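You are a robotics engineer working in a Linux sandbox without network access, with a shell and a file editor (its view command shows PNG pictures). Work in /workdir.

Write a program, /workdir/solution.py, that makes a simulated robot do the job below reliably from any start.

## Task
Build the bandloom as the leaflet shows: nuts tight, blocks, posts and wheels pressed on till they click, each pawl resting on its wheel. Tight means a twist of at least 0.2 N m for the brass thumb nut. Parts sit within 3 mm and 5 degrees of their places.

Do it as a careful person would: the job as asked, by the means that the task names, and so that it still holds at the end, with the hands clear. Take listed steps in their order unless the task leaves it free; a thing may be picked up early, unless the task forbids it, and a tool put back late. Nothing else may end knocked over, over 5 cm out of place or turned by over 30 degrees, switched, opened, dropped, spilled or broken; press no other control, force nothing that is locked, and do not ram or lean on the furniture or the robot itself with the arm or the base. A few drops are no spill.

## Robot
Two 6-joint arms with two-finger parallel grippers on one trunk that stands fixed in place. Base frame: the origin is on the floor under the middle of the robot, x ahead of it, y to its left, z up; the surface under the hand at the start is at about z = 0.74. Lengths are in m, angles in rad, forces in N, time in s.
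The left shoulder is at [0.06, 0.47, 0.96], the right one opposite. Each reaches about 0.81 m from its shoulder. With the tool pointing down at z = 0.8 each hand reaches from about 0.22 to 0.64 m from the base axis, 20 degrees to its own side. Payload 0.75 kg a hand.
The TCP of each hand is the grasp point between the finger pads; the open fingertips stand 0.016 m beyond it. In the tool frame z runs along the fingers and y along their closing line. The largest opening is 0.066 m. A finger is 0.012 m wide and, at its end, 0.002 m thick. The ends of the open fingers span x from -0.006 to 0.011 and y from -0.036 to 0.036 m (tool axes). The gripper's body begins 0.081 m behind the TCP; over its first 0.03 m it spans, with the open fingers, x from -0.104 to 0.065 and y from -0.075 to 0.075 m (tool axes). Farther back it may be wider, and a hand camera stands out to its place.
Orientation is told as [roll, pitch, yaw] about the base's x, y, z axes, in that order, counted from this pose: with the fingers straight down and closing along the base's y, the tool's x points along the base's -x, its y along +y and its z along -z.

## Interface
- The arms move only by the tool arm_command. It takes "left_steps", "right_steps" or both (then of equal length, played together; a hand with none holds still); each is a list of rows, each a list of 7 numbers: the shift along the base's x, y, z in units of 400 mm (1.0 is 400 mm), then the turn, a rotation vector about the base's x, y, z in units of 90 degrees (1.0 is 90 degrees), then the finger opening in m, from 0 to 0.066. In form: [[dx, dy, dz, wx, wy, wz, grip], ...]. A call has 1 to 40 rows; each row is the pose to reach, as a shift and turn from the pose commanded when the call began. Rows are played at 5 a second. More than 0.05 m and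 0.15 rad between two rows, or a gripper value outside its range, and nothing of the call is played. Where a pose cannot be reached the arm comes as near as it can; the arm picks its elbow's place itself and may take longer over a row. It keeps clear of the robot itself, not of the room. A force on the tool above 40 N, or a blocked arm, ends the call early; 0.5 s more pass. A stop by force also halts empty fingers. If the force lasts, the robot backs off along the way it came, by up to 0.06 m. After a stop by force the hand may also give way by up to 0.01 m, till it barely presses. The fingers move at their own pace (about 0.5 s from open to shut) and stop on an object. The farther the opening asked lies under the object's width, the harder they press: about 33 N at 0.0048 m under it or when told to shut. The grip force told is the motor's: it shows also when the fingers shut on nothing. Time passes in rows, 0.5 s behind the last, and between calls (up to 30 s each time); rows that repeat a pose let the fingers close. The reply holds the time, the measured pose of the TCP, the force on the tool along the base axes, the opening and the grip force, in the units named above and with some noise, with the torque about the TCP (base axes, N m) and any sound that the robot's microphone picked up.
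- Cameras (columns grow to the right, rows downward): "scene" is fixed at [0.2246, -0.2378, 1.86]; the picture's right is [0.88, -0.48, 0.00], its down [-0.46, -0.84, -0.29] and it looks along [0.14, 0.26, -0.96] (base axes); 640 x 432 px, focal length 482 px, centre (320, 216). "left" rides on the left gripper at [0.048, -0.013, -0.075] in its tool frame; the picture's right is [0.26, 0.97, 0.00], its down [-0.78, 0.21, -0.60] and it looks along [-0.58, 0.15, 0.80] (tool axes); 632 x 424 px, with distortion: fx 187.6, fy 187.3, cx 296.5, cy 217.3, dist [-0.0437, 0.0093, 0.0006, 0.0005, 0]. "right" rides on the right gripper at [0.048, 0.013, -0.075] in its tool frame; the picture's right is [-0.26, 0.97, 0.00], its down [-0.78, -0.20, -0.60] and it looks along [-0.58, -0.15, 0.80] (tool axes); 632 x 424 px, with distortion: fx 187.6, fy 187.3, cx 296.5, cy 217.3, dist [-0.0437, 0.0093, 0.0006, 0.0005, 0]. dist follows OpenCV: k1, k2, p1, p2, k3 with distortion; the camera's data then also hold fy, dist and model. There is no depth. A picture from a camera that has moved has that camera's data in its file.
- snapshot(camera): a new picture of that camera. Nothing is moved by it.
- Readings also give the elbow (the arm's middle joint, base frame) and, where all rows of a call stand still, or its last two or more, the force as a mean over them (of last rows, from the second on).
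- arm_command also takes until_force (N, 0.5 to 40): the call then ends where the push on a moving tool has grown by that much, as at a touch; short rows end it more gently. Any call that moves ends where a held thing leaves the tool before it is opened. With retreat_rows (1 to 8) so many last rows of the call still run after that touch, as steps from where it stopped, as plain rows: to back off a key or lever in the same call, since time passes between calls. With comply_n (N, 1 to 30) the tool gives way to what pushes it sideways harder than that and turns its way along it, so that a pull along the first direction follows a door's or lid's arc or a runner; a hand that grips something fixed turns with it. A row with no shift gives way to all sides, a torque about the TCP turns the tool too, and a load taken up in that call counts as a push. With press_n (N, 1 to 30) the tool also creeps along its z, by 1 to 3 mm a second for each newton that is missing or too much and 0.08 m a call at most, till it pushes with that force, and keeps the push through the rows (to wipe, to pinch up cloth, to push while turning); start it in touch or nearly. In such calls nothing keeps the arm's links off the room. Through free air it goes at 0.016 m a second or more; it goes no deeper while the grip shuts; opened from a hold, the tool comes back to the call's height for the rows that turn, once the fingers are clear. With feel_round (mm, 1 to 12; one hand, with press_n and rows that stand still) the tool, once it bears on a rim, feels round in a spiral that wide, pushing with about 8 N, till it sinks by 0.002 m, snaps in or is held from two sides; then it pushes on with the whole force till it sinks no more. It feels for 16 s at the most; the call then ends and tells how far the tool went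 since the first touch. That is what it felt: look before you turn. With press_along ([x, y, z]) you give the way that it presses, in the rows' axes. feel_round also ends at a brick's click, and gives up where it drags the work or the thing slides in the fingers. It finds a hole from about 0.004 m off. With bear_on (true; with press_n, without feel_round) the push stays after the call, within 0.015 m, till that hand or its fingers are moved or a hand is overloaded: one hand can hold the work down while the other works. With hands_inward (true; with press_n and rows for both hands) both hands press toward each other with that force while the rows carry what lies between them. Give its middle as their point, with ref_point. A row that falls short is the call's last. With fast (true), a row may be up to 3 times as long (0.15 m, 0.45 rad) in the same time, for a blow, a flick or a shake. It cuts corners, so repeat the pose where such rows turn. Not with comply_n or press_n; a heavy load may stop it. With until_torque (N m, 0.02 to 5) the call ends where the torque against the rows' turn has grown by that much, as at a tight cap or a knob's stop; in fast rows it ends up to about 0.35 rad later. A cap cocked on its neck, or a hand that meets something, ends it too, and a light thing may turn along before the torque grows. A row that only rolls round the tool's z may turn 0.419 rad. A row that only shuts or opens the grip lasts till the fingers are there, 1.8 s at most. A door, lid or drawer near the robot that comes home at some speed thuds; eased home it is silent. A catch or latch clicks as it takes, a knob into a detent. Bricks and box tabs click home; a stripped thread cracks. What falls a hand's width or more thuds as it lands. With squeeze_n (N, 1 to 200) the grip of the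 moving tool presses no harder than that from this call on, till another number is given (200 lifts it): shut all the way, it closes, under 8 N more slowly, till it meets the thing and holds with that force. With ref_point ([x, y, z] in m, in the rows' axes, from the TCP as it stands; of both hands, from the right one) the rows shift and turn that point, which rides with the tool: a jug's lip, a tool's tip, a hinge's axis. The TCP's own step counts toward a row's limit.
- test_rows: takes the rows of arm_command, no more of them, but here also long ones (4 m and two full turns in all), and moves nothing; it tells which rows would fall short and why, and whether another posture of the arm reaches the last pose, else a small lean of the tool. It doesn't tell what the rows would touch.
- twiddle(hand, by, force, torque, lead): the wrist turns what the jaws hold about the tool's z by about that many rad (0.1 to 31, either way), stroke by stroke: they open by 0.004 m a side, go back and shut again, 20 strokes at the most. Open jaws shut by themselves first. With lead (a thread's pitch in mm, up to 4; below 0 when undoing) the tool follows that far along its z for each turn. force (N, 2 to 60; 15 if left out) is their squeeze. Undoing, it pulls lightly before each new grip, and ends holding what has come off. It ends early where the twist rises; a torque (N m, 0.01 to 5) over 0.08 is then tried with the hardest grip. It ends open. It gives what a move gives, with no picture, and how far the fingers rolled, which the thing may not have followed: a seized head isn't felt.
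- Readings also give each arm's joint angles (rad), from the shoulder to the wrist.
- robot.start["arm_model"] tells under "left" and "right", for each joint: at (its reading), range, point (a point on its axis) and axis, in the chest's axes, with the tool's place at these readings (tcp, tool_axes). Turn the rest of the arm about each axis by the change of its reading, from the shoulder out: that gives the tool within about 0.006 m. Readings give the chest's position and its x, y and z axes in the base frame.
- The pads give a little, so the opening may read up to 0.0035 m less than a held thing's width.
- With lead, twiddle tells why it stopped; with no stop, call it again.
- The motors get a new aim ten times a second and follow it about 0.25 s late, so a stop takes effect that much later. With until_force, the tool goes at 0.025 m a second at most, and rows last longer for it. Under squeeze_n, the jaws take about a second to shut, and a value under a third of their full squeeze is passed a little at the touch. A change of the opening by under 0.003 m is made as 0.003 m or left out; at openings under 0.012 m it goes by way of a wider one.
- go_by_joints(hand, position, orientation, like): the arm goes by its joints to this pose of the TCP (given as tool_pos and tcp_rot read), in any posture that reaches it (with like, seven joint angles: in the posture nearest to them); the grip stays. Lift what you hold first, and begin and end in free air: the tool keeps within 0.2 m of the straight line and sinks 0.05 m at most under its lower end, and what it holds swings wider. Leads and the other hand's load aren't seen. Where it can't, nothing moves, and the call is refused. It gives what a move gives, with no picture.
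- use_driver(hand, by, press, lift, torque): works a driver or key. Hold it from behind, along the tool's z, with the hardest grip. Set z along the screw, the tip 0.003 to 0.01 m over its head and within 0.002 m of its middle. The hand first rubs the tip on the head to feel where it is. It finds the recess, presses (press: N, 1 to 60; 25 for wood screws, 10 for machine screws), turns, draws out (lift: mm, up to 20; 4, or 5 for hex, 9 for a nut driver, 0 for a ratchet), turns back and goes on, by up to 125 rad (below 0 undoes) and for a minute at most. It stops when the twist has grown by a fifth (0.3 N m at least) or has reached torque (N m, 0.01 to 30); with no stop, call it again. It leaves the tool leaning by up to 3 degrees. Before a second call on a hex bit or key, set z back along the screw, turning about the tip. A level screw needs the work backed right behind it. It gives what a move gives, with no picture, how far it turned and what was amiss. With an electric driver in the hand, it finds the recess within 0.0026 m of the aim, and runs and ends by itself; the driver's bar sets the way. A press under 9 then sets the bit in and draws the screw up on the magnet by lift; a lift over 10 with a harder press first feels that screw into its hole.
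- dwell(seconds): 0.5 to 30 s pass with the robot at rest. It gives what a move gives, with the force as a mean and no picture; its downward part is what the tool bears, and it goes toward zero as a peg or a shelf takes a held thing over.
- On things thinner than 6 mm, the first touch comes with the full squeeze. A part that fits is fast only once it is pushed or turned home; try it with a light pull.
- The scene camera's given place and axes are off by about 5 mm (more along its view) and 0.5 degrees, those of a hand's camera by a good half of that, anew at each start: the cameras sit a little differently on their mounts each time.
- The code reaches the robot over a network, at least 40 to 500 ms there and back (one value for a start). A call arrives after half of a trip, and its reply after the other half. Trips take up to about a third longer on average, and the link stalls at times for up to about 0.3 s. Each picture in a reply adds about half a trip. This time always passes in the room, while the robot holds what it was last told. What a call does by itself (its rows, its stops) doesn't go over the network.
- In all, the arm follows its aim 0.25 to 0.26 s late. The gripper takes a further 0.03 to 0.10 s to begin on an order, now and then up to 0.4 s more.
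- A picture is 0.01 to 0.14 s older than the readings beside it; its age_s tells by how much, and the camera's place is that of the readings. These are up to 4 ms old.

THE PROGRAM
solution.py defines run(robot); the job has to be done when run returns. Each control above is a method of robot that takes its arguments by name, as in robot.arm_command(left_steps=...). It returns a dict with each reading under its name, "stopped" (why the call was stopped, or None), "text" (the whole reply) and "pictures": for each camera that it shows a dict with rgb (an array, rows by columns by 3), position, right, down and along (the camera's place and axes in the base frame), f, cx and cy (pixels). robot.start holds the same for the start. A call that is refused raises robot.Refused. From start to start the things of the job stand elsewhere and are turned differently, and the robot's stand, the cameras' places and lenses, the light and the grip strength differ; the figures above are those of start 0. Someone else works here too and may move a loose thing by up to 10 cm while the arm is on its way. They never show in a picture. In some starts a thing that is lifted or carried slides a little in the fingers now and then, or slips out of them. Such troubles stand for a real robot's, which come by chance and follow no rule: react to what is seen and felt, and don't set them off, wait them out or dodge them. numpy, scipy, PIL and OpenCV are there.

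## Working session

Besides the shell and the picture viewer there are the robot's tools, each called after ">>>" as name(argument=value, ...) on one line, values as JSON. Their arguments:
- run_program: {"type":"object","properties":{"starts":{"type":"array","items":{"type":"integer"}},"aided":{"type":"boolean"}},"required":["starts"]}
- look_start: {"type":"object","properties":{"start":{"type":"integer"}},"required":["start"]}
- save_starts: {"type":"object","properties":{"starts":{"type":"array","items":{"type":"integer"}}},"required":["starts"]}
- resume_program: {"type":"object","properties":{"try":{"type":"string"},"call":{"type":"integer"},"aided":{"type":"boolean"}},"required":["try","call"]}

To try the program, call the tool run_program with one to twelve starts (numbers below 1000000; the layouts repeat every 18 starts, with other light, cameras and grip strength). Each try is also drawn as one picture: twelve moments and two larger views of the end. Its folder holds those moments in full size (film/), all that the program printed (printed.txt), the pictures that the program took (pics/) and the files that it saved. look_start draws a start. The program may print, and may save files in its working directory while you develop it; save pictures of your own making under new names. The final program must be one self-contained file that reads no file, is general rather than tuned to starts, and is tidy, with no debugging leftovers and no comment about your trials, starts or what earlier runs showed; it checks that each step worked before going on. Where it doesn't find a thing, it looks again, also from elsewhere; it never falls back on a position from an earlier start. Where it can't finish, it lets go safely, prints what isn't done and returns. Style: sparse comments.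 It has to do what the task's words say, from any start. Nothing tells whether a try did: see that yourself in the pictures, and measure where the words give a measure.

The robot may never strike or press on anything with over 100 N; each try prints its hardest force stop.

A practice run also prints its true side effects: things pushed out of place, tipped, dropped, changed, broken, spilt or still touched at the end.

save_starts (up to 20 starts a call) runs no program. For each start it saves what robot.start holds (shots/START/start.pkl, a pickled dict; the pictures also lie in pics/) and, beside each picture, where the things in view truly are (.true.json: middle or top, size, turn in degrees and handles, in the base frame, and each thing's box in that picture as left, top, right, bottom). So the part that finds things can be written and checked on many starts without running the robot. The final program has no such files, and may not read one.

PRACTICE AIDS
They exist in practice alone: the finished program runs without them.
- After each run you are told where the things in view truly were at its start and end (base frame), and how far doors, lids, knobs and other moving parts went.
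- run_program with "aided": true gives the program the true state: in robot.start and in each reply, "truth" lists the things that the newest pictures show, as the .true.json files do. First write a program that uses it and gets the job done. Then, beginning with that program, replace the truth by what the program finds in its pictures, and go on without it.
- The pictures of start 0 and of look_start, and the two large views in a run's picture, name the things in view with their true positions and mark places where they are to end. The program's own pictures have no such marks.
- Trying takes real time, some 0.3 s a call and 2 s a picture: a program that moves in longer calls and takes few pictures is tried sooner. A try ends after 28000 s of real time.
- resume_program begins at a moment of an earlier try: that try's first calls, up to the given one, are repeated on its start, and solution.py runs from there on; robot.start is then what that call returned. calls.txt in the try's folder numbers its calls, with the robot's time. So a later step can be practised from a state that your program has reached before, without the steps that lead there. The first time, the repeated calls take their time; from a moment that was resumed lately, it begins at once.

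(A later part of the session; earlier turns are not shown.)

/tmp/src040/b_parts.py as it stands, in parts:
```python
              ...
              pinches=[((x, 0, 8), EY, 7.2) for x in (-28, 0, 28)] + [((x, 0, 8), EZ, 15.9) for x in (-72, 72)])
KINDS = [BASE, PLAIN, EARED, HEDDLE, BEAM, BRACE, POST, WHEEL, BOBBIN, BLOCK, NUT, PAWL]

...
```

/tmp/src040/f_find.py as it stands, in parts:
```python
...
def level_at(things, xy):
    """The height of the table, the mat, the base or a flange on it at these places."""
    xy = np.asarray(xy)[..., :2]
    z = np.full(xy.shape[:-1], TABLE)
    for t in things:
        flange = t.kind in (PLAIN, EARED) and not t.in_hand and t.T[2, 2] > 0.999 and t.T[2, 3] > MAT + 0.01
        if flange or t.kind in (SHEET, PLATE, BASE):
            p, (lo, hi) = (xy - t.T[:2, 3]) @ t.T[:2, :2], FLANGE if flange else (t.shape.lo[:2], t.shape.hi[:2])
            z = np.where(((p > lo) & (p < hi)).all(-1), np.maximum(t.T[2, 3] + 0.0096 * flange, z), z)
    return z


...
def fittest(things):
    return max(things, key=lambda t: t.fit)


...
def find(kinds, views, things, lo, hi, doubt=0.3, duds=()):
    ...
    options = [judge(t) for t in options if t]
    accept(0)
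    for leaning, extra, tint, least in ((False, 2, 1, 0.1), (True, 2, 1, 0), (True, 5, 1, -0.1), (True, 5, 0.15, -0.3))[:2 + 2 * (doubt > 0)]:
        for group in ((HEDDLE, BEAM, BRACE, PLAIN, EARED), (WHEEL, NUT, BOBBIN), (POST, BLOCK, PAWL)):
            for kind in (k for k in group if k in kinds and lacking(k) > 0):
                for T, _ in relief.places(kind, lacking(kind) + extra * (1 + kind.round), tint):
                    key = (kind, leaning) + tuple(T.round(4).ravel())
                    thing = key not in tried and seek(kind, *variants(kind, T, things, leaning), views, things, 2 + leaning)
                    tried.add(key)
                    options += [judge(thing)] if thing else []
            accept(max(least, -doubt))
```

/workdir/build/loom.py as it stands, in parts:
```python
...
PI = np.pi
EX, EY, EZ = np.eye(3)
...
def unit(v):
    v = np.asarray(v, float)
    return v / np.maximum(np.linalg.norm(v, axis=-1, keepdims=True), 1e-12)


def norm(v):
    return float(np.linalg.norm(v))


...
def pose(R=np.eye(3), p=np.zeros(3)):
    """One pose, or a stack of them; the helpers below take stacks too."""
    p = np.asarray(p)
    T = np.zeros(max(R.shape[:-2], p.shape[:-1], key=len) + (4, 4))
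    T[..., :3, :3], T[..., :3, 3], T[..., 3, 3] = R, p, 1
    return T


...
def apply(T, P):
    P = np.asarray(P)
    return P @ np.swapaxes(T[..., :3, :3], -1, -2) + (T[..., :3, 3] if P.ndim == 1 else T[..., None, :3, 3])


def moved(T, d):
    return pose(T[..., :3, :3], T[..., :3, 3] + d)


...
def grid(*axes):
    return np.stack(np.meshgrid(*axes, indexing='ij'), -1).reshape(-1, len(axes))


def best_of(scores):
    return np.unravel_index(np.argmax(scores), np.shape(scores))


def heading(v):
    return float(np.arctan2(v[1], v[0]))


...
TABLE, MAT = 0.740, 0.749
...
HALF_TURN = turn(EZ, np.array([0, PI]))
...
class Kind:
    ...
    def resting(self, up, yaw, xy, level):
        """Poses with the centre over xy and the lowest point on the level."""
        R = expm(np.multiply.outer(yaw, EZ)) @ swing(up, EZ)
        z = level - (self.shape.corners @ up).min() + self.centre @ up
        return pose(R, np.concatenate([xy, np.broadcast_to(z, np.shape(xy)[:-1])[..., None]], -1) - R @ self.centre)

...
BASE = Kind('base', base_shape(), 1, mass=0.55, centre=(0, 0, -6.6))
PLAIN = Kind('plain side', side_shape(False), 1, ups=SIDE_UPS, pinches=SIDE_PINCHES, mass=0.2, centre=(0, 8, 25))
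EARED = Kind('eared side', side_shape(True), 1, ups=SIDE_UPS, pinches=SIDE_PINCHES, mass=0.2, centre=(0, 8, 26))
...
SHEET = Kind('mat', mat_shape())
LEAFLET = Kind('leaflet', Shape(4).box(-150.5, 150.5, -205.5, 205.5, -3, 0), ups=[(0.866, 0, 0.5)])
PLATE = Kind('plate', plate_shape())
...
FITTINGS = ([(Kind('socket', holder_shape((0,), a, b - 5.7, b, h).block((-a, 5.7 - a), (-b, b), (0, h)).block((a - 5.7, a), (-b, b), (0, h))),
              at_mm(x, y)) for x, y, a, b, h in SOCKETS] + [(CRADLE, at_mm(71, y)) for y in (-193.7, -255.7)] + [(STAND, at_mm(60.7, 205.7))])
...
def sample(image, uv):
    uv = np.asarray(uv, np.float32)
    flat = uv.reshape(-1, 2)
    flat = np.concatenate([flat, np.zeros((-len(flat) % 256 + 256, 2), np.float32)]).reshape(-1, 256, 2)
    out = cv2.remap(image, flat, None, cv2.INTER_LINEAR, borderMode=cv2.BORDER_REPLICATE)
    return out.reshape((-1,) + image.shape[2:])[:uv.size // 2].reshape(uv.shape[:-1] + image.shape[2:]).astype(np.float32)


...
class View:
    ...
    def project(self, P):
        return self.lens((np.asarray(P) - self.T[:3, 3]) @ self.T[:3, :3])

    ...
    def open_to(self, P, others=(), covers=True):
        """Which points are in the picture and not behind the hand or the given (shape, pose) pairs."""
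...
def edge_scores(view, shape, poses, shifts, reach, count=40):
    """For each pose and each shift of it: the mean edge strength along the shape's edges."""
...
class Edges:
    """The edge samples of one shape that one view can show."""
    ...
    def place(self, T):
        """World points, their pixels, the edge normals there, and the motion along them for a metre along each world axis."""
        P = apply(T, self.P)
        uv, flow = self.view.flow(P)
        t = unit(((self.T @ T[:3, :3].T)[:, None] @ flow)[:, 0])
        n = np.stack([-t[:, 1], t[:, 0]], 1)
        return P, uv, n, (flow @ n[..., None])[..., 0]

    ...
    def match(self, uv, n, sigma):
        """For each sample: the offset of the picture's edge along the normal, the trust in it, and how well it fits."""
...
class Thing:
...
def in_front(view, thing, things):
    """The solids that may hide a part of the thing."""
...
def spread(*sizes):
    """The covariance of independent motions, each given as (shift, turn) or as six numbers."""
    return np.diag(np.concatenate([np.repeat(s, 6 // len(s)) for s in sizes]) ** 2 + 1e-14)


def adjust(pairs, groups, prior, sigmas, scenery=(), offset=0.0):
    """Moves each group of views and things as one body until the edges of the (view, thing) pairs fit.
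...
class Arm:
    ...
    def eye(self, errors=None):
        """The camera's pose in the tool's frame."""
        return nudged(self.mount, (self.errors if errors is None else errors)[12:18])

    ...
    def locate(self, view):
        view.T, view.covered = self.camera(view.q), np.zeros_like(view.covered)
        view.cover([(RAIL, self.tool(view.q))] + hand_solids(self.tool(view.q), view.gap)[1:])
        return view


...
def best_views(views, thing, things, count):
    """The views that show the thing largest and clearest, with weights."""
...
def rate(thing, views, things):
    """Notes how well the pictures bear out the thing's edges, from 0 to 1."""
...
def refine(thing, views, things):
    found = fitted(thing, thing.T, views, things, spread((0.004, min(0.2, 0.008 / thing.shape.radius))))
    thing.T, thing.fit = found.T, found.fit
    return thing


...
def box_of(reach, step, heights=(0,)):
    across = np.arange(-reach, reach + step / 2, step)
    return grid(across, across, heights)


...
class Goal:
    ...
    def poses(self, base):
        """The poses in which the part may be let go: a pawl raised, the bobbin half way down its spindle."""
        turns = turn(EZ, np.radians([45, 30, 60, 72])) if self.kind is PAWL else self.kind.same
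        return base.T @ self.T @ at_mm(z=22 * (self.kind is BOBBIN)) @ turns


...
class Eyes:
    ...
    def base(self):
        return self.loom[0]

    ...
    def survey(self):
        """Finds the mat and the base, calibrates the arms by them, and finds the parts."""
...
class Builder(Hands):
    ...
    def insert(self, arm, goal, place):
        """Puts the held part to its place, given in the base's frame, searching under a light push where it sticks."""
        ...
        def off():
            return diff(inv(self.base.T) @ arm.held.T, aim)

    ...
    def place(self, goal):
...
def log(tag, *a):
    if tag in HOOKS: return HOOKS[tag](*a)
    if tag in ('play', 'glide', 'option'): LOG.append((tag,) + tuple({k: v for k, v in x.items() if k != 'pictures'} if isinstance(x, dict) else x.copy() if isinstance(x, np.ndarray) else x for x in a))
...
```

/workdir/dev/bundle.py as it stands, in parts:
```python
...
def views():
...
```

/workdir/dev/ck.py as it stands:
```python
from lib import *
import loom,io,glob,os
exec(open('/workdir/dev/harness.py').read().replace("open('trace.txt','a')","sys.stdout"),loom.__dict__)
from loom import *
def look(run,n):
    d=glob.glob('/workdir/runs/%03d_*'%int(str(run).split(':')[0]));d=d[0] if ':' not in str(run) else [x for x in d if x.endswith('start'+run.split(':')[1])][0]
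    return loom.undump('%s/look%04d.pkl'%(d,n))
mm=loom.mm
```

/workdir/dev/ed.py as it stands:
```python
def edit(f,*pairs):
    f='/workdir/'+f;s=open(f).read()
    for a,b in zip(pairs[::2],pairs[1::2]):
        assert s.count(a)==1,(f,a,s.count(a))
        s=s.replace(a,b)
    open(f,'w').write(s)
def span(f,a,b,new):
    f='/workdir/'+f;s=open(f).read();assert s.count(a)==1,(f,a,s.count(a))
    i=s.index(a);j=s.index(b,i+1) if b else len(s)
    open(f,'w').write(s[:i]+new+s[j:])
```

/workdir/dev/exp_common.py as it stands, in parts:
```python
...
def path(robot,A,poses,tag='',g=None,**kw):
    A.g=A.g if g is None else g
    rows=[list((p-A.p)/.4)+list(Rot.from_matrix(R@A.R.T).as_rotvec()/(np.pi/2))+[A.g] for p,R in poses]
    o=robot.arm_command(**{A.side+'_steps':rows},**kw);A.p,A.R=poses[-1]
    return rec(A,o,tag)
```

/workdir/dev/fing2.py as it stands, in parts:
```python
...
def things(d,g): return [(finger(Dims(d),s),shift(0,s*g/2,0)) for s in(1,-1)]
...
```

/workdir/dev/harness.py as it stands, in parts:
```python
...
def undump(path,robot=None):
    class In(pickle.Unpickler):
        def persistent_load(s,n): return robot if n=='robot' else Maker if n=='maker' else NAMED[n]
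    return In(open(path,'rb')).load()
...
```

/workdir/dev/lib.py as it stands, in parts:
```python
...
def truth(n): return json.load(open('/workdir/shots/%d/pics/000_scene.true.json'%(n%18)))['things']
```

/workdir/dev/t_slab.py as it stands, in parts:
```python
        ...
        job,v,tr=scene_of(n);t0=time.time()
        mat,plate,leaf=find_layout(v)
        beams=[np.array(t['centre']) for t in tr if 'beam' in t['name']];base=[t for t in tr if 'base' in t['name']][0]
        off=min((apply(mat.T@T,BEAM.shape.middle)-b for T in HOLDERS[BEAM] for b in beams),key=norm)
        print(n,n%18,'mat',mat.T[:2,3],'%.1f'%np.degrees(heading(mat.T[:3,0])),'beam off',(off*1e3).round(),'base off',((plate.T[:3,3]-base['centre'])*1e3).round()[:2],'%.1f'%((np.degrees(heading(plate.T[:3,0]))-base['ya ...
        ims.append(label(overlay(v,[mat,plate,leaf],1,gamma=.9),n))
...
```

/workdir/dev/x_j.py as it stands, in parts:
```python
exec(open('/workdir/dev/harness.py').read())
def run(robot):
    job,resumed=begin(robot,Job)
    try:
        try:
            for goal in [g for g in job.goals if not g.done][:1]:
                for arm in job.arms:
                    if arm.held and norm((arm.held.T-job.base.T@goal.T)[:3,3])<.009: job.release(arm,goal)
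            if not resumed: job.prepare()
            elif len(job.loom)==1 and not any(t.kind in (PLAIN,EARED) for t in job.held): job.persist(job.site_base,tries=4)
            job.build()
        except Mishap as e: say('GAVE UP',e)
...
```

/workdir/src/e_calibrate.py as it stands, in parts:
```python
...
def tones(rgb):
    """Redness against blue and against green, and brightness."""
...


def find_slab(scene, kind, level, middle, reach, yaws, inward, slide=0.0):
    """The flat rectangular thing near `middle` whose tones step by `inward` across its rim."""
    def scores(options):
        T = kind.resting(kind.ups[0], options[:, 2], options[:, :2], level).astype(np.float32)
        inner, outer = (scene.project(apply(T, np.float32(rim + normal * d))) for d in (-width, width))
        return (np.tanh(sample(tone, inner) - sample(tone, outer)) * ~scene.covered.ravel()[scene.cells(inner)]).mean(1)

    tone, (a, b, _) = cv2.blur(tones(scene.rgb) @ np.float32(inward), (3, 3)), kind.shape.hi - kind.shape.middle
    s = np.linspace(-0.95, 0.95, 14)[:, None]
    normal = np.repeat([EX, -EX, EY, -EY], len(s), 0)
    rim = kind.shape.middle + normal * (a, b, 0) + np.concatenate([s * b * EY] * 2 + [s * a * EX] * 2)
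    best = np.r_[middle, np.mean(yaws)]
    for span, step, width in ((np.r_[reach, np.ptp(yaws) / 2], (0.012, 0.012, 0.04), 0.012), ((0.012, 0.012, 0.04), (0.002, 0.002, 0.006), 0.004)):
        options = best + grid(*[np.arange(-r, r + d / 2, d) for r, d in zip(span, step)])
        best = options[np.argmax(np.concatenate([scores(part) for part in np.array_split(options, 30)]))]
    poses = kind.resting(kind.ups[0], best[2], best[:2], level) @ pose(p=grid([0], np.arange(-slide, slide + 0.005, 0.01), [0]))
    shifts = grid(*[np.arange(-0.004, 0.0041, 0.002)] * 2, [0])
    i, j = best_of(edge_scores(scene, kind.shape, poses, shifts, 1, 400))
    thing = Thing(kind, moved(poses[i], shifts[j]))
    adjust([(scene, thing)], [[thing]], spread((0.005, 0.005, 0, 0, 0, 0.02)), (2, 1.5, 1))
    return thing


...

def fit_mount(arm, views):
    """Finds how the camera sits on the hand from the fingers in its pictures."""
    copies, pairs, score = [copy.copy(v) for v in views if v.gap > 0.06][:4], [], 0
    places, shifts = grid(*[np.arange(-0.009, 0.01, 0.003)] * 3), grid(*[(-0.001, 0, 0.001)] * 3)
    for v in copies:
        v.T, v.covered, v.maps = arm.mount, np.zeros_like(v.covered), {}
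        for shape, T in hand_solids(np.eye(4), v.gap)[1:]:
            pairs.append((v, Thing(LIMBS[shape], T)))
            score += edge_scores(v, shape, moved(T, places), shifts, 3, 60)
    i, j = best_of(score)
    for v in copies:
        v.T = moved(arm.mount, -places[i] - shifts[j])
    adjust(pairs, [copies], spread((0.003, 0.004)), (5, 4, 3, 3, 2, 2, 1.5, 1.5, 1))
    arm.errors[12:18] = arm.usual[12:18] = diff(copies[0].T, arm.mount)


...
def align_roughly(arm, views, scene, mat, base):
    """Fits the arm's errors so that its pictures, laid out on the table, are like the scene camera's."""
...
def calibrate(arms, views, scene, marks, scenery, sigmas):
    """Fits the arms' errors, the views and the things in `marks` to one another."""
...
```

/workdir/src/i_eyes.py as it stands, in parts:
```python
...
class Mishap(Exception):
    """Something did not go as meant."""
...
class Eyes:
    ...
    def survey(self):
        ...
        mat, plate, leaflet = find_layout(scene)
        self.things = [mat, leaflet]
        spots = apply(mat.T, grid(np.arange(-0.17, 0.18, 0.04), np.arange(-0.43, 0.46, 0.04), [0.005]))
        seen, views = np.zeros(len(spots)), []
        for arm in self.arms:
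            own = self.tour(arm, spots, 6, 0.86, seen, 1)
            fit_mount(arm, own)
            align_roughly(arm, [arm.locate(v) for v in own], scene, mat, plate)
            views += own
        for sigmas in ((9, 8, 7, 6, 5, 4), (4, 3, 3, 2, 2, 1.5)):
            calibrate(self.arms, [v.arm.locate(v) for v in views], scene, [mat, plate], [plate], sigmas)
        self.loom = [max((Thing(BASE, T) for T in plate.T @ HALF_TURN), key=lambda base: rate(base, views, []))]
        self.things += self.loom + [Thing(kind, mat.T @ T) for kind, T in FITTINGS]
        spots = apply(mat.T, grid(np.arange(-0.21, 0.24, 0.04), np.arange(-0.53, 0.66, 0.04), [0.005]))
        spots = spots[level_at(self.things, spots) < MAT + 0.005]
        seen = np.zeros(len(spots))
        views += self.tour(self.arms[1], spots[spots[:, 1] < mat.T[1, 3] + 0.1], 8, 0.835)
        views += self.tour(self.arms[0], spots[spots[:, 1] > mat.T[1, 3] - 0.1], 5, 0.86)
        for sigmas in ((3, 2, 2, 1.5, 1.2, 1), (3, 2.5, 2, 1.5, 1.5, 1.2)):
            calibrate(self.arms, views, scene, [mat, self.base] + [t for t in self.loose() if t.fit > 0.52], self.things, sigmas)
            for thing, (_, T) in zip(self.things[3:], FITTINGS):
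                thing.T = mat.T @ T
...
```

View /tmp/a.png

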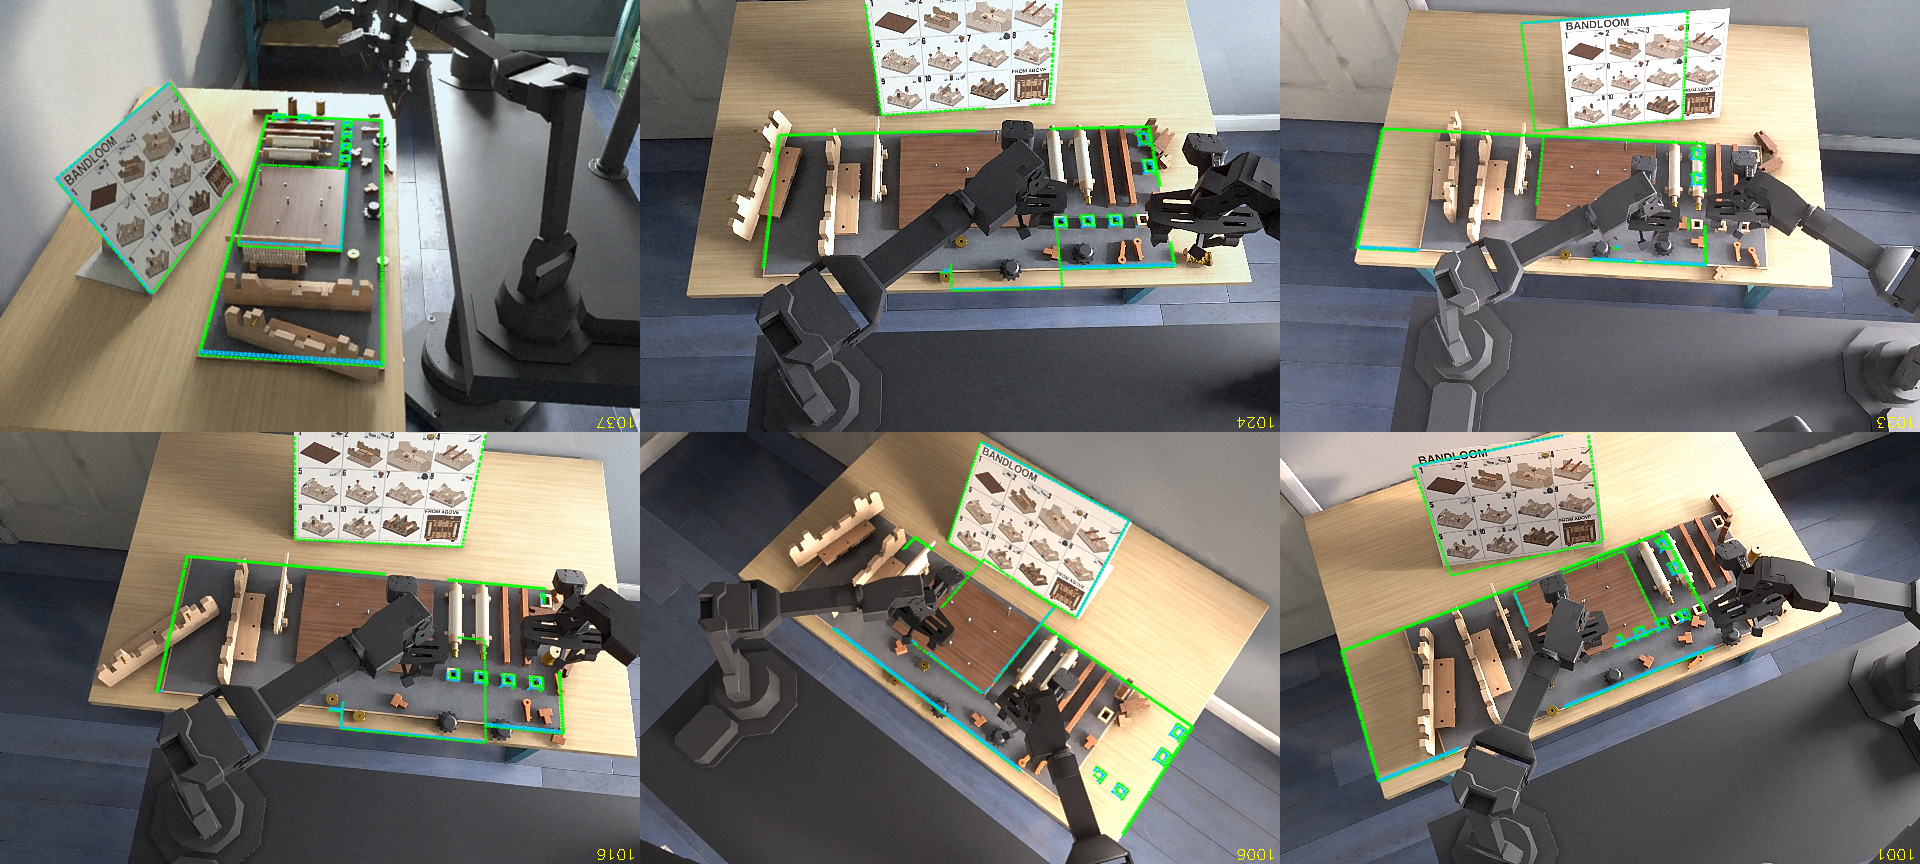

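```bash
cd /workdir && python - <<'E'
import sys;sys.path.insert(0,'dev')
from ed import *
span('src/e_calibrate.py','def find_slab(','def fit_mount(','''def find_slab(views, kind, level, middle, reach, yaws, inward):
    """The flat rectangular thing near `middle` whose tones step by `inward` across its rim."""
    def scores(options, bands):
        T, total, count = kind.resting(kind.ups[0], options[:, 2], options[:, :2], level).astype(np.float32), 0, 1
        for view, tone in zip(views, maps):
            for depths in bands:
                P = np.stack([apply(T, np.float32(rim + normal * d)) for d in depths])
                shown = view.open_to(P).all(0) & (unit(P[0] - np.float32(view.T[:3, 3])) @ np.float32(view.T[:3, 2]) > 0.4)
                total = total + np.tanh(np.subtract(*sample(tone, view.project(P)))) * shown
                count = count + shown
        return (total / count).mean(1)

    maps, (a, b, _) = [cv2.blur(tones(view.rgb) @ np.float32(inward), (3, 3)) for view in views], kind.shape.hi - kind.shape.middle
    s = np.linspace(-0.95, 0.95, 14)[:, None]
    normal = np.repeat([EX, -EX, EY, -EY], len(s), 0)
    rim = kind.shape.middle + normal * (a, b, 0) + np.concatenate([s * b * EY] * 2 + [s * a * EX] * 2)
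    best = np.r_[middle, np.mean(yaws)]
    for span, step, bands in ((np.r_[reach, np.ptp(yaws) / 2], (0.016, 0.016, 0.08), ((-0.012, 0.012), (-0.04, 0.025), (-0.08, 0.025))),
                              ((0.024, 0.024, 0.08), (0.004, 0.004, 0.016), ((-0.005, 0.005), (-0.012, 0.012))),
                              ((0.004, 0.004, 0.012), (0.002, 0.002, 0.004), ((-0.004, 0.004),))):
        options = best + grid(*[np.arange(-int(r / d), int(r / d) + 1) * d for r, d in zip(span, step)])
        best = options[np.argmax(np.concatenate([scores(part, bands) for part in np.array_split(options, 10)]))]
    thing = Thing(kind, kind.resting(kind.ups[0], best[2], best[:2], level))
    adjust([(view, thing) for view in views], [[thing]], spread((0.005, 0.005, 0, 0, 0, 0.02)), (2, 1.5, 1))
    return thing


def find_layout(views):
    """The mat, the base's plate and the leaflet; the first view is the scene camera's."""
    mat = find_slab(views, SHEET, TABLE, (0.5, 0.1), (0.12, 0.22), (-0.24, 0.24), (-1.5, 0, -1.5))
    return (mat, find_slab(views, PLATE, MAT, mat.T[:2, 3], (0.1, 0.12), (0, PI), (0, 4, 0)),
            find_slab(views[:1], LEAFLET, TABLE, mat.T[:2, 3] + (0.31, 0), (0.06, 0.17), (-0.33, 0.33), (-3, 0, 0.5)))


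''')
edit('dev/t_slab.py','find_layout(v)','find_layout([v])',"'BAD'*(norm(off)>.02))","'BAD'*(norm(off)>.024),'PLATE'*int(norm((plate.T[:3,3]-base['centre'])[:2]-off[:2])>.016))")
E
python build.py dev/x_j.py && cd dev && python t_slab.py 2>&1 | cut -c1-170 > /tmp/o.txt; grep -c . /tmp/o.txt; grep "BAD\|PLATE\|rror" /tmp/o.txt; sort -k2,2n /tmp/o.txt | awk '{printf "%s:", $2; for(i=1;i<=NF;i++) if($i=="leaf"){printf "%s %s %s %s | ", $(i+1),$(i+2),$(i+3),$(i+4)}}' | cut -c1-2500; tail -1 /tmp/o.txt
```

```text
58
13 13 mat [0.5072 0.1734] -0.1 beam off [ 17. -19.  -1.] base off [17. 10.] 0.0 leaf [0.3055 0.1372] 98.6 fit 0.67 0.7s BAD PLATE
1006 16 mat [0.4953 0.1815] 0.3 beam off [  6. -11.  -1.] base off [ 43. -48.] -89.9 leaf [0.3069 0.0033] 94.1 fit 0.70 0.7s  PLATE
1008 0 mat [0.4899 0.0286] -0.3 beam off [-5.  6. -1.] base off [ -5. -23.] -0.7 leaf [ 0.2999 -0.0097] 87.4 fit 0.61 0.7s  PLATE
1011 3 mat [0.4816 0.1723] 0.3 beam off [ -7. -20.  -1.] base off [-11.  16.] 0.3 leaf [0.2964 0.0345] 81.6 fit 0.45 0.7s  PLATE
1016 8 mat [0.4678 0.2003] -0.5 beam off [-24.   7.  -1.] base off [-59.  35.] -89.2 leaf [ 0.3372 -0.0082] 92.6 fit 0.62 0.7s BAD PLATE
1021 13 mat [0.4763 0.1591] 0.3 beam off [-12.  29.  -1.] base off [-14.  -2.] 0.1 leaf [0.3053 0.1376] 99.0 fit 0.62 0.7s BAD PLATE
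1024 16 mat [0.4877 0.1861] -0.1 beam off [-3. -7. -1.] base off [29. 33.] -88.1 leaf [0.3093 0.0104] 92.8 fit 0.72 0.7s  PLATE
1037 11 mat [0.4894 0.0962] 0.1 beam off [-0.  4. -1.] base off [ 0. 31.] 0.2 leaf [0.3459 0.1221] 76.0 fit 0.60 0.8s  PLATE
1039 13 mat [0.4832 0.1521] -0.4 beam off [-8. 21. -1.] base off [ -7. -10.] -0.6 leaf [0.3051 0.1383] 98.6 fit 0.62 0.7s  PLATE
0:[ 0.2946 -0.0556] 87.9 | 0:[ 0.2999 -0.0097] 87.4 | 0:[ 0.3038 -0.0384] 87.7 | 1:[ 0.3311 -0.0534] 97.8 | 1:[ 0.3338 -0.0498] 96.6 | 1:[ 0.3294 -0.0648] 97.1 | 2:[0.3169 0.0752] 98.0 fit | 2:[0.3175 0.089 ] 97.7 | 2:[0.3171 0.0852] 97.3 fit | 3:[0.2964 0.0345] 81.6 fit | 3:[ 0.2986 -0.0814] 82.9 | 3:[ 0.297 -0.0724] 82.7 | 4:[0.2744 0.0141] 85.9 fit | 4:[0.2744 0.0423] 95.8 fit | 4:[0.2867 0.0051] 90.1 fit | 5:[0.3245 0.1154] 79.1 fit | 5:[0.3207 0.0516] 77.7 fit | 5:[0.318 0.1155] 81.6 fit | 6:[ 0.3031 -0.0663] 89.5 | 6:[ 0.3003 -0.0646] 90.2 | 6:[ 0.3066 -0.0709] 88.7 | 7:[ 0.3068 -0.0067] 81.8 | 7:[ 0.3 -0.0154] 82.2 | 7:[ 0.3049 -0.0048] 81.3 | 8:[ 0.3372 -0.0082] 92.6 | 8:[ 0.3333 -0.0086] 92.7 | 8:[ 0.3386 -0.0004] 92.9 | 9:[0.3279 0.0654] 101.3 fit | 9:[0.3247 0.0635] 100.6 fit | 9:[0.325 0.0671] 100.9 fit | 10:[0.3299 0.0333] 95.6 fit | 10:[0.3324 0.0303] 95.2 fit | 10:[0.3285 0.026 ] 96.3 | 10:[0.3278 0.0316] 96.1 fit | 11:[0.3098 0.0848] 82.1 fit | 11:[0.3611 0.0825] 89.5 fit | 11:[0.3459 0.1221] 76.0 fit | 11:[0.322 0.0799] 75.6 fit | 12:[ 0.2989 -0.0145] 96.9 | 12:[ 0.3014 -0.0185] 96.6 | 12:[ 0.3048 -0.023 ] | 12:[ 0.3019 -0.0317] 96.5 | 13:[0.3048 0.1025] 98.2 fit | 13:[0.3053 0.1376] 99.0 fit | 13:[0.3051 0.1383] 98.6 fit | 13:[0.3055 0.1372] 98.6 fit | 14:[ 0.3164 -0.0557] 84.5 | 14:[ 0.3202 -0.0487] 84.8 | 14:[ 0.314 -0.0564] 83.9 | 15:[ 0.3063 -0.1013] 98.1 | 15:[ 0.3063 -0.0952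] 98.0 | 15:[ 0.3041 -0.1065] 98.5 | 16:[0.3069 0.0033] 94.1 fit | 16:[0.3093 0.0104] 92.8 fit | 16:[0.3088 0.0118] 93.2 fit | 17:[ 0.3229 -0.0078] 89.2 | 17:[ 0.2908 -0.0119] 87.8 | 17:[ 0.3273 -0.0213] 89.4 | 
1039 13 mat [0.4832 0.1521] -0.4 beam off [-8. 21. -1.] base off [ -7. -10.] -0.6 leaf [0.3051 0.1383] 98.6 fit 0.62 0.7s  PLATE
```

```bash
cd /workdir && python - <<'E'
import sys;sys.path.insert(0,'dev')
from ed import *
edit('src/e_calibrate.py','''    for span, step, bands in ((np.r_[reach, np.ptp(yaws) / 2], (0.016, 0.016, 0.08), ((-0.012, 0.012), (-0.04, 0.025), (-0.08, 0.025))),
                              ((0.024, 0.024, 0.08), (0.004, 0.004, 0.016), ((-0.005, 0.005), (-0.012, 0.012))),
                              ((0.004, 0.004, 0.012), (0.002, 0.002, 0.004), ((-0.004, 0.004),))):''',
'''    for span, step, bands in ((np.r_[reach, np.ptp(yaws) / 2], (0.014, 0.014, 0.06), ((-0.012, 0.012), (-0.05, 0.025))),
                              ((0.02, 0.02, 0.06), (0.005, 0.005, 0.015), ((-0.006, 0.006),))):''',
'''    thing = Thing(kind, kind.resting(kind.ups[0], best[2], best[:2], level))
''','''    poses = kind.resting(kind.ups[0], best[2], best[:2], level) @ pose(p=grid([0], np.arange(-5, 6) * 0.01 * (kind is SHEET), [0]))
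    shifts = box_of(0.006, 0.002)
    i, j = best_of(sum(edge_scores(view, kind.shape, poses, shifts, 1 + 2 * bool(view.arm), 400) for view in views))
    thing = Thing(kind, moved(poses[i], shifts[j]))
''')
E
python build.py dev/x_j.py && cd dev && python t_slab.py 2>&1 | cut -c1-170 > /tmp/o.txt; grep -c . /tmp/o.txt; grep "BAD\|PLATE\|rror" /tmp/o.txt; sort -k2,2n /tmp/o.txt | sed 's/.*\( [0-9]*\) mat.*leaf/\1/; s/fit.*//' | tr -d '\n[]' | sed 's/  */ /g' | cut -c1-2500
cat > t_slab2.py <<'E'
from ck import *
import time
for f in sorted(glob.glob('/workdir/runs/0[34]*/survey.pkl')):
    try: job,views=loom.undump(f)
    except Exception as e: print(f,e);continue
    own=views[:12];scene=job.scene;scene.T=scene.told;t0=time.time()
    mat,plate,leaf=find_layout([scene])
    r0=(mat.T[:2,3]-job.things[0].T[:2,3],plate.T[:2,3]-job.base.T[:2,3])
    for arm in job.arms:
        arm.errors=arm.usual.copy();arm.bias=np.eye(4)
        align_roughly(arm,[arm.locate(v) for v in own if v.arm is arm],scene,mat,plate)
    mat,plate,leaf=find_layout([scene]+[v.arm.locate(v) for v in own])
    r1=(mat.T[:2,3]-job.things[0].T[:2,3],plate.T[:2,3]-job.base.T[:2,3])
    for sigmas in ((9, 8, 7, 6, 5, 4), (4, 3, 3, 2, 2, 1.5)):
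        fits=calibrate(job.arms, [v.arm.locate(v) for v in own], scene, [mat, plate], [plate], sigmas)
    print(f[14:26],mm(r0,0),'|',mm(r1,0),'|',mm([mat.T[:2,3]-job.things[0].T[:2,3],plate.T[:2,3]-job.base.T[:2,3]],0),'%.0f'%np.degrees(heading(plate.T[:3,0])),'fits %.2f %.2f'%(rate(mat,own,[plate]),rate(plate,own,[])),'%.0fs'%(time.time()-t0),flush=True)
E
python t_slab2.py
```

```text
58
1000 10 mat [0.4844 0.1883] -1.4 beam off [-10.  -6.  -1.] base off [10. -1.] 0.6 leaf [0.3382 0.0421] 95.1 fit 0.56 0.8s  PLATE
1008 0 mat [0.4902 0.0595] -0.4 beam off [ -5. -26.  -1.] base off [  8. -23.] -0.9 leaf [ 0.3001 -0.0394] 87.3 fit 0.73 0.8s BAD 
1011 3 mat [0.476  0.2159] -0.5 beam off [-15.  23.  -1.] base off [-11.  14.] 0.4 leaf [ 0.2999 -0.0119] 83.4 fit 0.56 0.8s BAD 
1016 8 mat [0.4683 0.1851] -0.5 beam off [-23.  -8.  -1.] base off [-117.  -49.] 89.9 leaf [0.337  0.0072] 92.5 fit 0.59 0.8s BAD PLATE
1021 13 mat [0.4766 0.1908] 0.6 beam off [-10.  -1.  -1.] base off [-42.  35.] 89.5 leaf [0.3057 0.1023] 99.0 fit 0.68 0.8s  PLATE
1023 15 mat [0.4913 0.1937] -0.2 beam off [ 1.  1. -1.] base off [-25.  40.] 89.2 leaf [ 0.3073 -0.0995] 97.9 fit 0.75 0.9s  PLATE
1024 16 mat [0.4867 0.188 ] -0.1 beam off [-3. -5. -1.] base off [-105.   35.] 89.2 leaf [0.3116 0.0098] 92.4 fit 0.74 0.9s  PLATE
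1029 3 mat [0.4937 0.2776] 0.6 beam off [ 7. 24. -1.] base off [12.  5.] 2.8 leaf [ 0.299  -0.1597] 83.2 fit 0.59 0.9s BAD PLATE
1037 11 mat [0.4898 0.0604] 0.2 beam off [ 1. 30. -1.] base off [ 0. 27.] 0.5 leaf [0.3484 0.165 ] 77.2 fit 0.66 0.9s BAD 
 0 0.2943 -0.0544 87.9 0 0.3001 -0.0394 87.3 0 0.3038 -0.0384 87.6 1 0.3322 -0.0621 97.7 1 0.3246 -0.0533 93.4 1 0.3297 -0.06 97.0 2 0.3164 0.0762 98.3 2 0.3175 0.089 97.7 2 0.3181 0.0747 97.4 3 0.2999 -0.0119 83.4 3 0.299 -0.1597 83.2 3 0.2966 -0.0841 82.6 4 0.2772 -0.0427 85.8 4 0.2806 0.0297 95.2 4 0.2872 0.0181 90.1 5 0.3255 0.1079 78.6 5 0.3216 0.1191 77.5 5 0.3236 0.1156 79.0 6 0.3035 -0.072 89.4 6 0.2995 -0.1484 90.1 6 0.3068 -0.0731 88.8 7 0.3072 -0.007 81.6 7 0.3004 -0.014 82.1 7 0.3046 -0.0133 81.2 8 0.337 0.0072 92.5 8 0.334 -0.0029 92.7 8 0.3384 -0.0013 92.9 9 0.3281 0.065 101.0 9 0.3248 0.0558 100.4 9 0.3249 0.0648 101.0 10 0.3301 0.0321 95.5 10 0.3382 0.0421 95.1 10 0.3302 0.0213 96.1 10 0.3284 0.0267 96.0 11 0.3651 0.0882 91.0 11 0.3246 0.0832 76.1 11 0.3484 0.165 77.2 11 0.3248 0.0887 75.6 12 0.2974 -0.0302 96.7 12 0.3012 -0.0249 96.7 12 0.305 -0.0248 97.0 12 0.302 -0.0283 96.4 13 0.3068 0.0993 98.1 13 0.3057 0.1023 99.0 13 0.3045 0.1122 98.6 13 0.3073 0.0967 98.4 14 0.3167 -0.0518 84.4 14 0.2861 0.0199 82.0 14 0.3139 -0.0563 83.9 15 0.3066 -0.0957 98.1 15 0.3073 -0.0995 97.9 15 0.3043 -0.1638 98.4 16 0.3071 0.0041 94.0 16 0.3116 0.0098 92.4 16 0.3089 0.0069 93.1 17 0.3229 -0.0172 89.2 17 0.2887 -0.0118 87.1 17 0.3273 -0.0096 89.7 
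039_start0/s 1 22 0 16 | 2 25 3 17 | 1 0 1 -0 89 fits 0.65 0.72 11s
039_start1/s -10 1 -10 -1 | -10 1 -8 2 | -0 0 -0 -0 90 fits 0.63 0.65 12s
039_start2/s -4 1 -4 2 | -3 3 -3 0 | -0 1 -0 1 90 fits 0.61 0.69 11s
039_start3/s 1 -4 1 -7 | -0 -7 3 -6 | 1 1 1 0 90 fits 0.65 0.71 11s
039_start4/s 7 8 7 9 | 8 11 10 10 | 1 -1 1 -1 90 fits 0.61 0.66 13s
039_start5/s 6 -12 4 -11 | 7 -14 7 -12 | 1 -0 1 -1 90 fits 0.64 0.66 10s
040_start19/ -6 -1 -1 -2 | -4 -9 -2 -7 | -1 -1 0 -2 90 fits 0.64 0.67 12s
040_start20/ -9 -9 -9 -8 | -10 -6 -7 -7 | -0 1 0 0 90 fits 0.58 0.66 12s
040_start22/ 2 12 1 8 | 3 11 4 8 | -2 -0 -1 0 90 fits 0.62 0.61 13s
040_start23/ 8 159 6 12 | 10 156 8 14 | 4 142 3 -0 89 fits 0.61 0.62 12s
040_start24/ 6 2 6 -3 | 5 -3 7 -3 | -2 -1 -2 -1 91 fits 0.64 0.67 12s
040_start26/ 2 -1 1 -1 | 2 -2 3 -1 | -2 -1 -2 -1 89 fits 0.60 0.62 10s
040_start27/ -3 -5 -1 -7 | -2 -11 -5 -9 | -0 1 -0 1 2 fits 0.57 0.71 13s
040_start29/ 1 14 0 9 | 1 14 2 9 | -0 0 0 -1 90 fits 0.61 0.58 12s
040_start30/ -6 -9 -6 -11 | -6 -4 -4 -8 | -2 2 -2 1 90 fits 0.60 0.64 13s
040_start33/ -8 -2 -7 -6 | -6 -4 -5 -6 | -3 -1 -3 -1 90 fits 0.61 0.62 12s
040_start34/ -11 169 -12 13 | -10 167 -10 13 | 2 149 1 -2 90 fits 0.62 0.65 14s
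040_start35/ 2 9 2 7 | 1 6 1 5 | -1 -0 -1 -0 8 fits 0.65 0.70 12s
```

```bash
cd /workdir && python - <<'E'
import sys;sys.path.insert(0,'dev')
from ed import *
edit('src/e_calibrate.py','''((-0.012, 0.012), (-0.05, 0.025))),''','''((-0.012, 0.012), (-0.05, 0.025))[:2 - (kind is LEAFLET)]),''')
edit('src/i_eyes.py','''            views += own
        for sigmas''','''            views += own
        mat, plate, _ = find_layout([scene] + [v.arm.locate(v) for v in views])
        for sigmas''',
'''        self.loom = [max((Thing(BASE, T) for T in plate.T @ HALF_TURN), key=lambda base: rate(base, views, []))]
        self.things += self.loom + [Thing(kind, mat.T @ T) for kind, T in FITTINGS]
''','''        log('say', 'survey fits %.2f %.2f' % (rate(mat, views, [plate]), rate(plate, views, [])))  #dbg
        if min(rate(mat, views, [plate]), rate(plate, views, [])) < 0.47:
            raise Mishap('the pictures do not agree on the mat and the base')
        self.loom = [max((Thing(BASE, T) for T in plate.T @ HALF_TURN), key=lambda base: rate(base, views, []))]
        self.things = [mat, leaflet, self.base] + [Thing(kind, mat.T @ T) for kind, T in FITTINGS]
''')
E
python build.py dev/x_j.py && cd dev && cat > t_side.py <<'E'
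from ck import *
for f in sorted(glob.glob('/workdir/runs/0[34]*/survey.pkl')):
    try: job,views=loom.undump(f)
    except Exception as e: continue
    s=int(f.split('start')[1].split('/')[0]);tr=truth(s);out=[]
    for t in [t for t in job.things if t.kind in (PLAIN,EARED)]:
        name=min((x for x in tr if 'side' in x['name']),key=lambda x:norm(np.array(x['centre'])[:2]-apply(t.T,t.shape.middle)[:2]))['name'][:5]
        others=[x for x in job.things if x is not t]
        vs=best_views(views+[job.scene],t,job.things,8)[0]
        r=[refine(Thing(k,t.T),vs,others) for k in (PLAIN,EARED)]
        ears=[]
        for k,o,x in ((PLAIN,EARED,r[0]),(EARED,PLAIN,r[1])):
            tot=n=0
            for v in vs:
                e=Edges(v,k.shape,x.T,in_front(v,x,others))
                if len(e)>2:
                    good=e.match(*e.place(x.T)[1:3],1.3)[2];own=KDTree(o.shape.P).query(e.P)[0]>.003
                    tot+=good[own].sum();n+=own.sum()
            ears.append(tot/(n+3))
        out.append('%s as %s: %.3f %.3f (%+.3f) ears %.2f %.2f (%+.2f) up %.2f'%(name,t.kind.name[:5],r[0].fit,r[1].fit,r[1].fit-r[0].fit,*ears,ears[1]-ears[0],t.T[2,2]))
    print(s,' | '.join(sorted(out)),flush=True)
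E
python t_side.py
```

```text
0 eared as eared: 0.784 0.824 (+0.040) ears 0.17 0.79 (+0.62) up 1.00 | plain as plain: 0.780 0.671 (-0.109) ears 0.77 0.24 (-0.52) up 1.00
1 eared as eared: 0.704 0.750 (+0.046) ears 0.24 0.72 (+0.47) up 1.00 | plain as plain: 0.723 0.616 (-0.107) ears 0.67 0.25 (-0.42) up 1.00
2 eared as eared: 0.689 0.732 (+0.043) ears 0.29 0.73 (+0.43) up 1.00 | plain as plain: 0.711 0.609 (-0.102) ears 0.73 0.25 (-0.48) up 1.00
3 eared as eared: 0.733 0.767 (+0.034) ears 0.38 0.75 (+0.38) up 1.00 | plain as plain: 0.781 0.679 (-0.101) ears 0.76 0.27 (-0.49) up 1.00
4 eared as eared: 0.754 0.798 (+0.044) ears 0.28 0.80 (+0.52) up 1.00 | plain as plain: 0.784 0.661 (-0.122) ears 0.78 0.21 (-0.57) up 1.00
5 eared as eared: 0.740 0.784 (+0.044) ears 0.25 0.76 (+0.51) up 1.00 | plain as plain: 0.740 0.641 (-0.100) ears 0.74 0.26 (-0.48) up 1.00
19 eared as eared: 0.755 0.793 (+0.038) ears 0.25 0.76 (+0.51) up 1.00 | plain as plain: 0.752 0.653 (-0.099) ears 0.76 0.32 (-0.43) up 1.00
20 eared as eared: 0.665 0.705 (+0.041) ears 0.29 0.68 (+0.40) up 1.00 | plain as plain: 0.701 0.605 (-0.096) ears 0.72 0.27 (-0.45) up 1.00
22 eared as eared: 0.731 0.784 (+0.053) ears 0.27 0.78 (+0.51) up 1.00 | plain as plain: 0.781 0.673 (-0.108) ears 0.77 0.28 (-0.50) up 1.00
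23 eared as eared: 0.603 0.617 (+0.013) ears 0.16 0.48 (+0.32) up 1.00 | plain as plain: 0.599 0.546 (-0.053) ears 0.56 0.28 (-0.27) up 1.00
24 eared as eared: 0.694 0.731 (+0.037) ears 0.36 0.74 (+0.38) up 0.99 | plain as plain: 0.708 0.627 (-0.081) ears 0.69 0.33 (-0.36) up 1.00
26 eared as plain: 0.664 0.705 (+0.041) ears 0.32 0.67 (+0.36) up 1.00 | plain as eared: 0.652 0.557 (-0.096) ears 0.66 0.22 (-0.44) up 1.00
27 eared as eared: 0.712 0.754 (+0.041) ears 0.19 0.73 (+0.53) up 0.99 | plain as plain: 0.723 0.625 (-0.099) ears 0.71 0.29 (-0.41) up 1.00
29 eared as plain: 0.691 0.730 (+0.039) ears 0.21 0.68 (+0.47) up 1.00 | plain as eared: 0.697 0.611 (-0.085) ears 0.66 0.28 (-0.38) up 1.00
30 eared as eared: 0.709 0.758 (+0.050) ears 0.25 0.78 (+0.52) up 1.00 | plain as plain: 0.757 0.648 (-0.109) ears 0.74 0.28 (-0.46) up 1.00
33 eared as eared: 0.734 0.769 (+0.035) ears 0.31 0.74 (+0.43) up 1.00 | plain as plain: 0.730 0.619 (-0.111) ears 0.72 0.29 (-0.43) up 1.00
34 eared as eared: 0.676 0.690 (+0.015) ears 0.24 0.65 (+0.41) up 0.98 | plain as plain: 0.608 0.534 (-0.075) ears 0.64 0.25 (-0.39) up 1.00
35 eared as eared: 0.727 0.762 (+0.034) ears 0.35 0.77 (+0.42) up 0.99 | plain as plain: 0.743 0.631 (-0.112) ears 0.76 0.28 (-0.48) up 1.00
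```

```bash
cd /workdir && python - <<'E'
import sys;sys.path.insert(0,'dev')
from ed import *
edit('src/f_find.py','''                    tried.add(key)
''','''                    tried.add(key)
                    if thing and kind in SIDES:
                        thing = fittest(refine(Thing(side, thing.T), best_views(views, thing, things, 6)[0], things) for side in SIDES)
''','''flange = t.kind in (PLAIN, EARED) and''','''flange = t.kind in SIDES and''')
edit('src/b_parts.py','''KINDS = [BASE,''','''SIDES = PLAIN, EARED
KINDS = [BASE,''')
E
cd runs; for d in 03[5-9]_* 040_*; do [ -f $d/trace.txt ] && grep -h -B3 "slipped out" $d/trace.txt | grep -v "loom [0-9]" | cut -c1-170 | sed "s/^/$d /"; done | grep -v "^.* --$" | head -70
```

```text
039_start1 [1374]   >> arm_command  stops so far: 1
039_start1 [1374]   close right nut miss 1.6 0.8 -2.9 3.0 5.3 2.7 gap 12.7 14.0 30.6
039_start1 [1375]   >> arm_command stopped in row 5 (right hand): the held thing left the tool; the commanded pose is now the measured one stops so far: 1
039_start1 [1375] MISHAP the nut slipped out
039_start1 [2298]   >> arm_command  stops so far: 2, the hardest at 40 N
039_start1 [2298] plan pawl 4.8 ['R11', 'L12', 'R17']
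039_start1 [2299]   >> arm_command stopped in row 5 (right hand): the force on the tool passed its limit at 40 N (the readings are from after the stop); the commanded pose is now th
039_start1 [2299] MISHAP the pawl slipped out
039_start1 [2425]   >> arm_command  stops so far: 3, the hardest at 40 N
039_start1 [2425]   close left pawl miss -0.6 0.5 0.3 0.9 -2.5 0.6 gap 11.9 12.0 29.9
039_start1 [2426]   >> arm_command stopped in row 9 (left hand): the held thing left the tool; the commanded pose is now the measured one stops so far: 3, the hardest at 40 N
039_start1 [2426] MISHAP the pawl slipped out
039_start5 [166] == checkpoint 165 holding eared side cpu 56
039_start5 [166] plan eared side 0.0 ['L14']
039_start5 [167]   >> arm_command stopped in row 4 (left hand): the held thing left the tool; the commanded pose is now the measured one 
039_start5 [167] MISHAP the eared side slipped out
040_start26 [957] == checkpoint 956 holding pawl cpu 90
040_start26 [957] plan pawl 3.7 ['R16', 'L12']
040_start26 [958]   >> arm_command stopped in row 5 (right hand): the held thing left the tool; the commanded pose is now the measured one 
040_start26 [958] MISHAP the pawl slipped out
040_start29 [1203]   seen 0.5 1.1 0.3 -23.8 -38.4 5.4 fit 0.50
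040_start29 [1206]   close right pawl miss 0.2 -0.6 -0.3 1.7 2.6 -3.5 gap 9.8 12.0 28.8
040_start29 [1207]   >> arm_command stopped in row 4 (right hand): the held thing left the tool; the commanded pose is now the measured one 
040_start29 [1207] MISHAP the pawl slipped out
040_start29 [1492] == checkpoint 1491 holding pawl cpu 284
040_start29 [1492] plan pawl 4.7 ['R11', 'L12']
040_start29 [1493]   >> arm_command stopped in row 5 (right hand): the held thing left the tool; the commanded pose is now the measured one 
040_start29 [1493] MISHAP the pawl slipped out
040_start29 [1724] aside [ 0.4916 -0.25  ] 35.1 0.69 0.7488444067761276
040_start29 [1724] plan pawl 0.1 ['R10']
040_start29 [1725]   >> arm_command stopped in row 4 (right hand): the held thing left the tool; the commanded pose is now the measured one stops so far: 2, the hardest at 40 N
040_start29 [1725] MISHAP the pawl slipped out
040_start30 [837] == checkpoint 836 holding beam cpu 73
040_start30 [837] plan beam 0.2 ['R27']
040_start30 [838]   >> arm_command stopped in row 6 (right hand): the held thing left the tool; the commanded pose is now the measured one 
040_start30 [838] MISHAP the beam slipped out
040_start34 [367] == checkpoint 366 holding nut cpu 171
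040_start34 [367] plan nut 0.0 ['L24']
040_start34 [368]   >> arm_command stopped in row 5 (left hand): the held thing left the tool; the commanded pose is now the measured one 
040_start34 [368] MISHAP the nut slipped out
040_start34 [408] == checkpoint 407 holding nut cpu 176
040_start34 [408] plan nut 0.2 ['L24']
040_start34 [409]   >> arm_command stopped in row 23 (left hand): the held thing left the tool; the commanded pose is now the measured one 
040_start34 [409] MISHAP the nut slipped out
```

```bash
cd /workdir/runs; for d in 039_* 040_*; do echo "== $d: $(grep -h MISHAP $d/trace.txt | sed 's/MISHAP //; s/the //' | cut -c1-48 | head -9 | tr '\n' ';')"; done
```

```text
== 039_start0: [895] fingers missed the block;
== 039_start1: [161] left arm stopped: stopped in row 6 (left h;[238] plain side does not go in;[240] no way for right arm;[767] nut does not come tight;[930] nut does not come tight;[1060] nut does not come tight;[1194] nut does not come tight;[1329] nut does not come tight;[1375] nut slipped out;
== 039_start2: [694] nut does not come tight;[814] nut does not come tight;[927] nut does not come tight;[1048] nut does not come tight;[1164] nut does not come tight;[1194] no way for right arm;[1197] no way for right arm;[1584] block does not click;[1598] block does not click;
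== 039_start3: [953] fingers missed the pawl;[967] fingers missed the pawl;[979] fingers missed the pawl;[1092] post is not where it was;
== 039_start4: [410] nut does not come tight;[530] nut does not come tight;[636] nut does not come tight;[753] nut does not come tight;[866] nut does not come tight;[1395] wheel is not where it was;[1459] wheel is not where it was;
== 039_start5: [167] eared side slipped out;[523] nut does not come tight;[634] nut does not come tight;[755] nut does not come tight;[864] nut does not come tight;[975] nut does not come tight;
== 040_start19: [68] block is not where it was;[616] no way for right arm;[620] no way for right arm;[732] no brace is to be found;[769] no brace is to be found;[806] brace is not where it was;[901] no brace is to be found;[937] no brace is to be found;[971] no brace is to be found;
== 040_start20: [736] no way for right arm;[740] no way for right arm;[851] no brace is to be found;[887] no brace is to be found;[922] no brace is to be found;[958] no brace is to be found;[995] no brace is to be found;[1033] no brace is to be found;
== 040_start22: [1372] post is not in its place;[1467] no post is to be found;[1503] no post is to be found;[1537] no post is to be found;[1572] no post is to be found;[1608] no post is to be found;[1645] post is not where it was;[1743] fingers missed the post;
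== 040_start23: [634] plain side does not go in;[692] plain side does not go in;[706] fingers missed the plain side;[753] plain side is not in its place;[1727] no plain side is to be found;[1761] no plain side is to be found;[1795] no plain side is to be found;[1840] fingers missed the plain side;
== 040_start24: [738] brace is not in its place;[807] fingers missed the brace;[901] no brace is to be found;[936] no brace is to be found;[969] no brace is to be found;[1002] no brace is to be found;[1036] no brace is to be found;[1070] no brace is to be found;
== 040_start26: [958] pawl slipped out;[1021] pawl is not in its place;[1068] pawl is not in its place;[1129] pawl is not in its place;[1239] pawl is not in its place;[1325] pawl is not in its place;[1379] pawl is not in its place;[1425] pawl is not in its place;
== 040_start27: [158] nut is not where it was;[505] nut does not come tight;[786] brace does not go in;[876] brace does not go in;[880] no way for right arm;[938] brace does not go in;[1172] block is not in its place;[1196] no way to move block;[1216] no way to move block;
== 040_start29: [137] block is not where it was;[616] no way for right arm;[620] no way for right arm;[1139] pawl is not in its place;[1207] pawl slipped out;[1386] pawl is not where it was;[1493] pawl slipped out;[1637] pawl is not where it was;[1718] right arm stopped: stopped in row 4 (righ;
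== 040_start30: [416] fingers missed the nut;[838] beam slipped out;[1403] pawl is not in its place;[1500] no pawl is to be found;[1536] pawl cannot be got at;[1537] pawl cannot be got at;[1538] pawl cannot be got at;[1539] pawl cannot be got at;[1540] pawl cannot be got at;
== 040_start33: [932] no way to move block;[1001] fingers missed the block;[1318] post is not where it was;[1393] post is not in its place;
== 040_start34: [368] nut slipped out;[409] nut slipped out;[550] plain side is not in its place;[1562] plain side is not where it was;[1664] plain side is not in its place;[1790] plain side does not go in;[1796] left arm stopped: stopped in row 10 (left;[1844] left arm stopped: stopped in row 11 (left;[1850] left arm stopped: stopped in row 8 (left ;
== 040_start35: [228] nut is not in its place;[467] no way to move nut;[476] nut cannot be got at;[477] nut cannot be got at;[478] nut cannot be got at;[479] nut cannot be got at;[480] nut cannot be got at;[481] nut cannot be got at;[482] nut cannot be got at;
```

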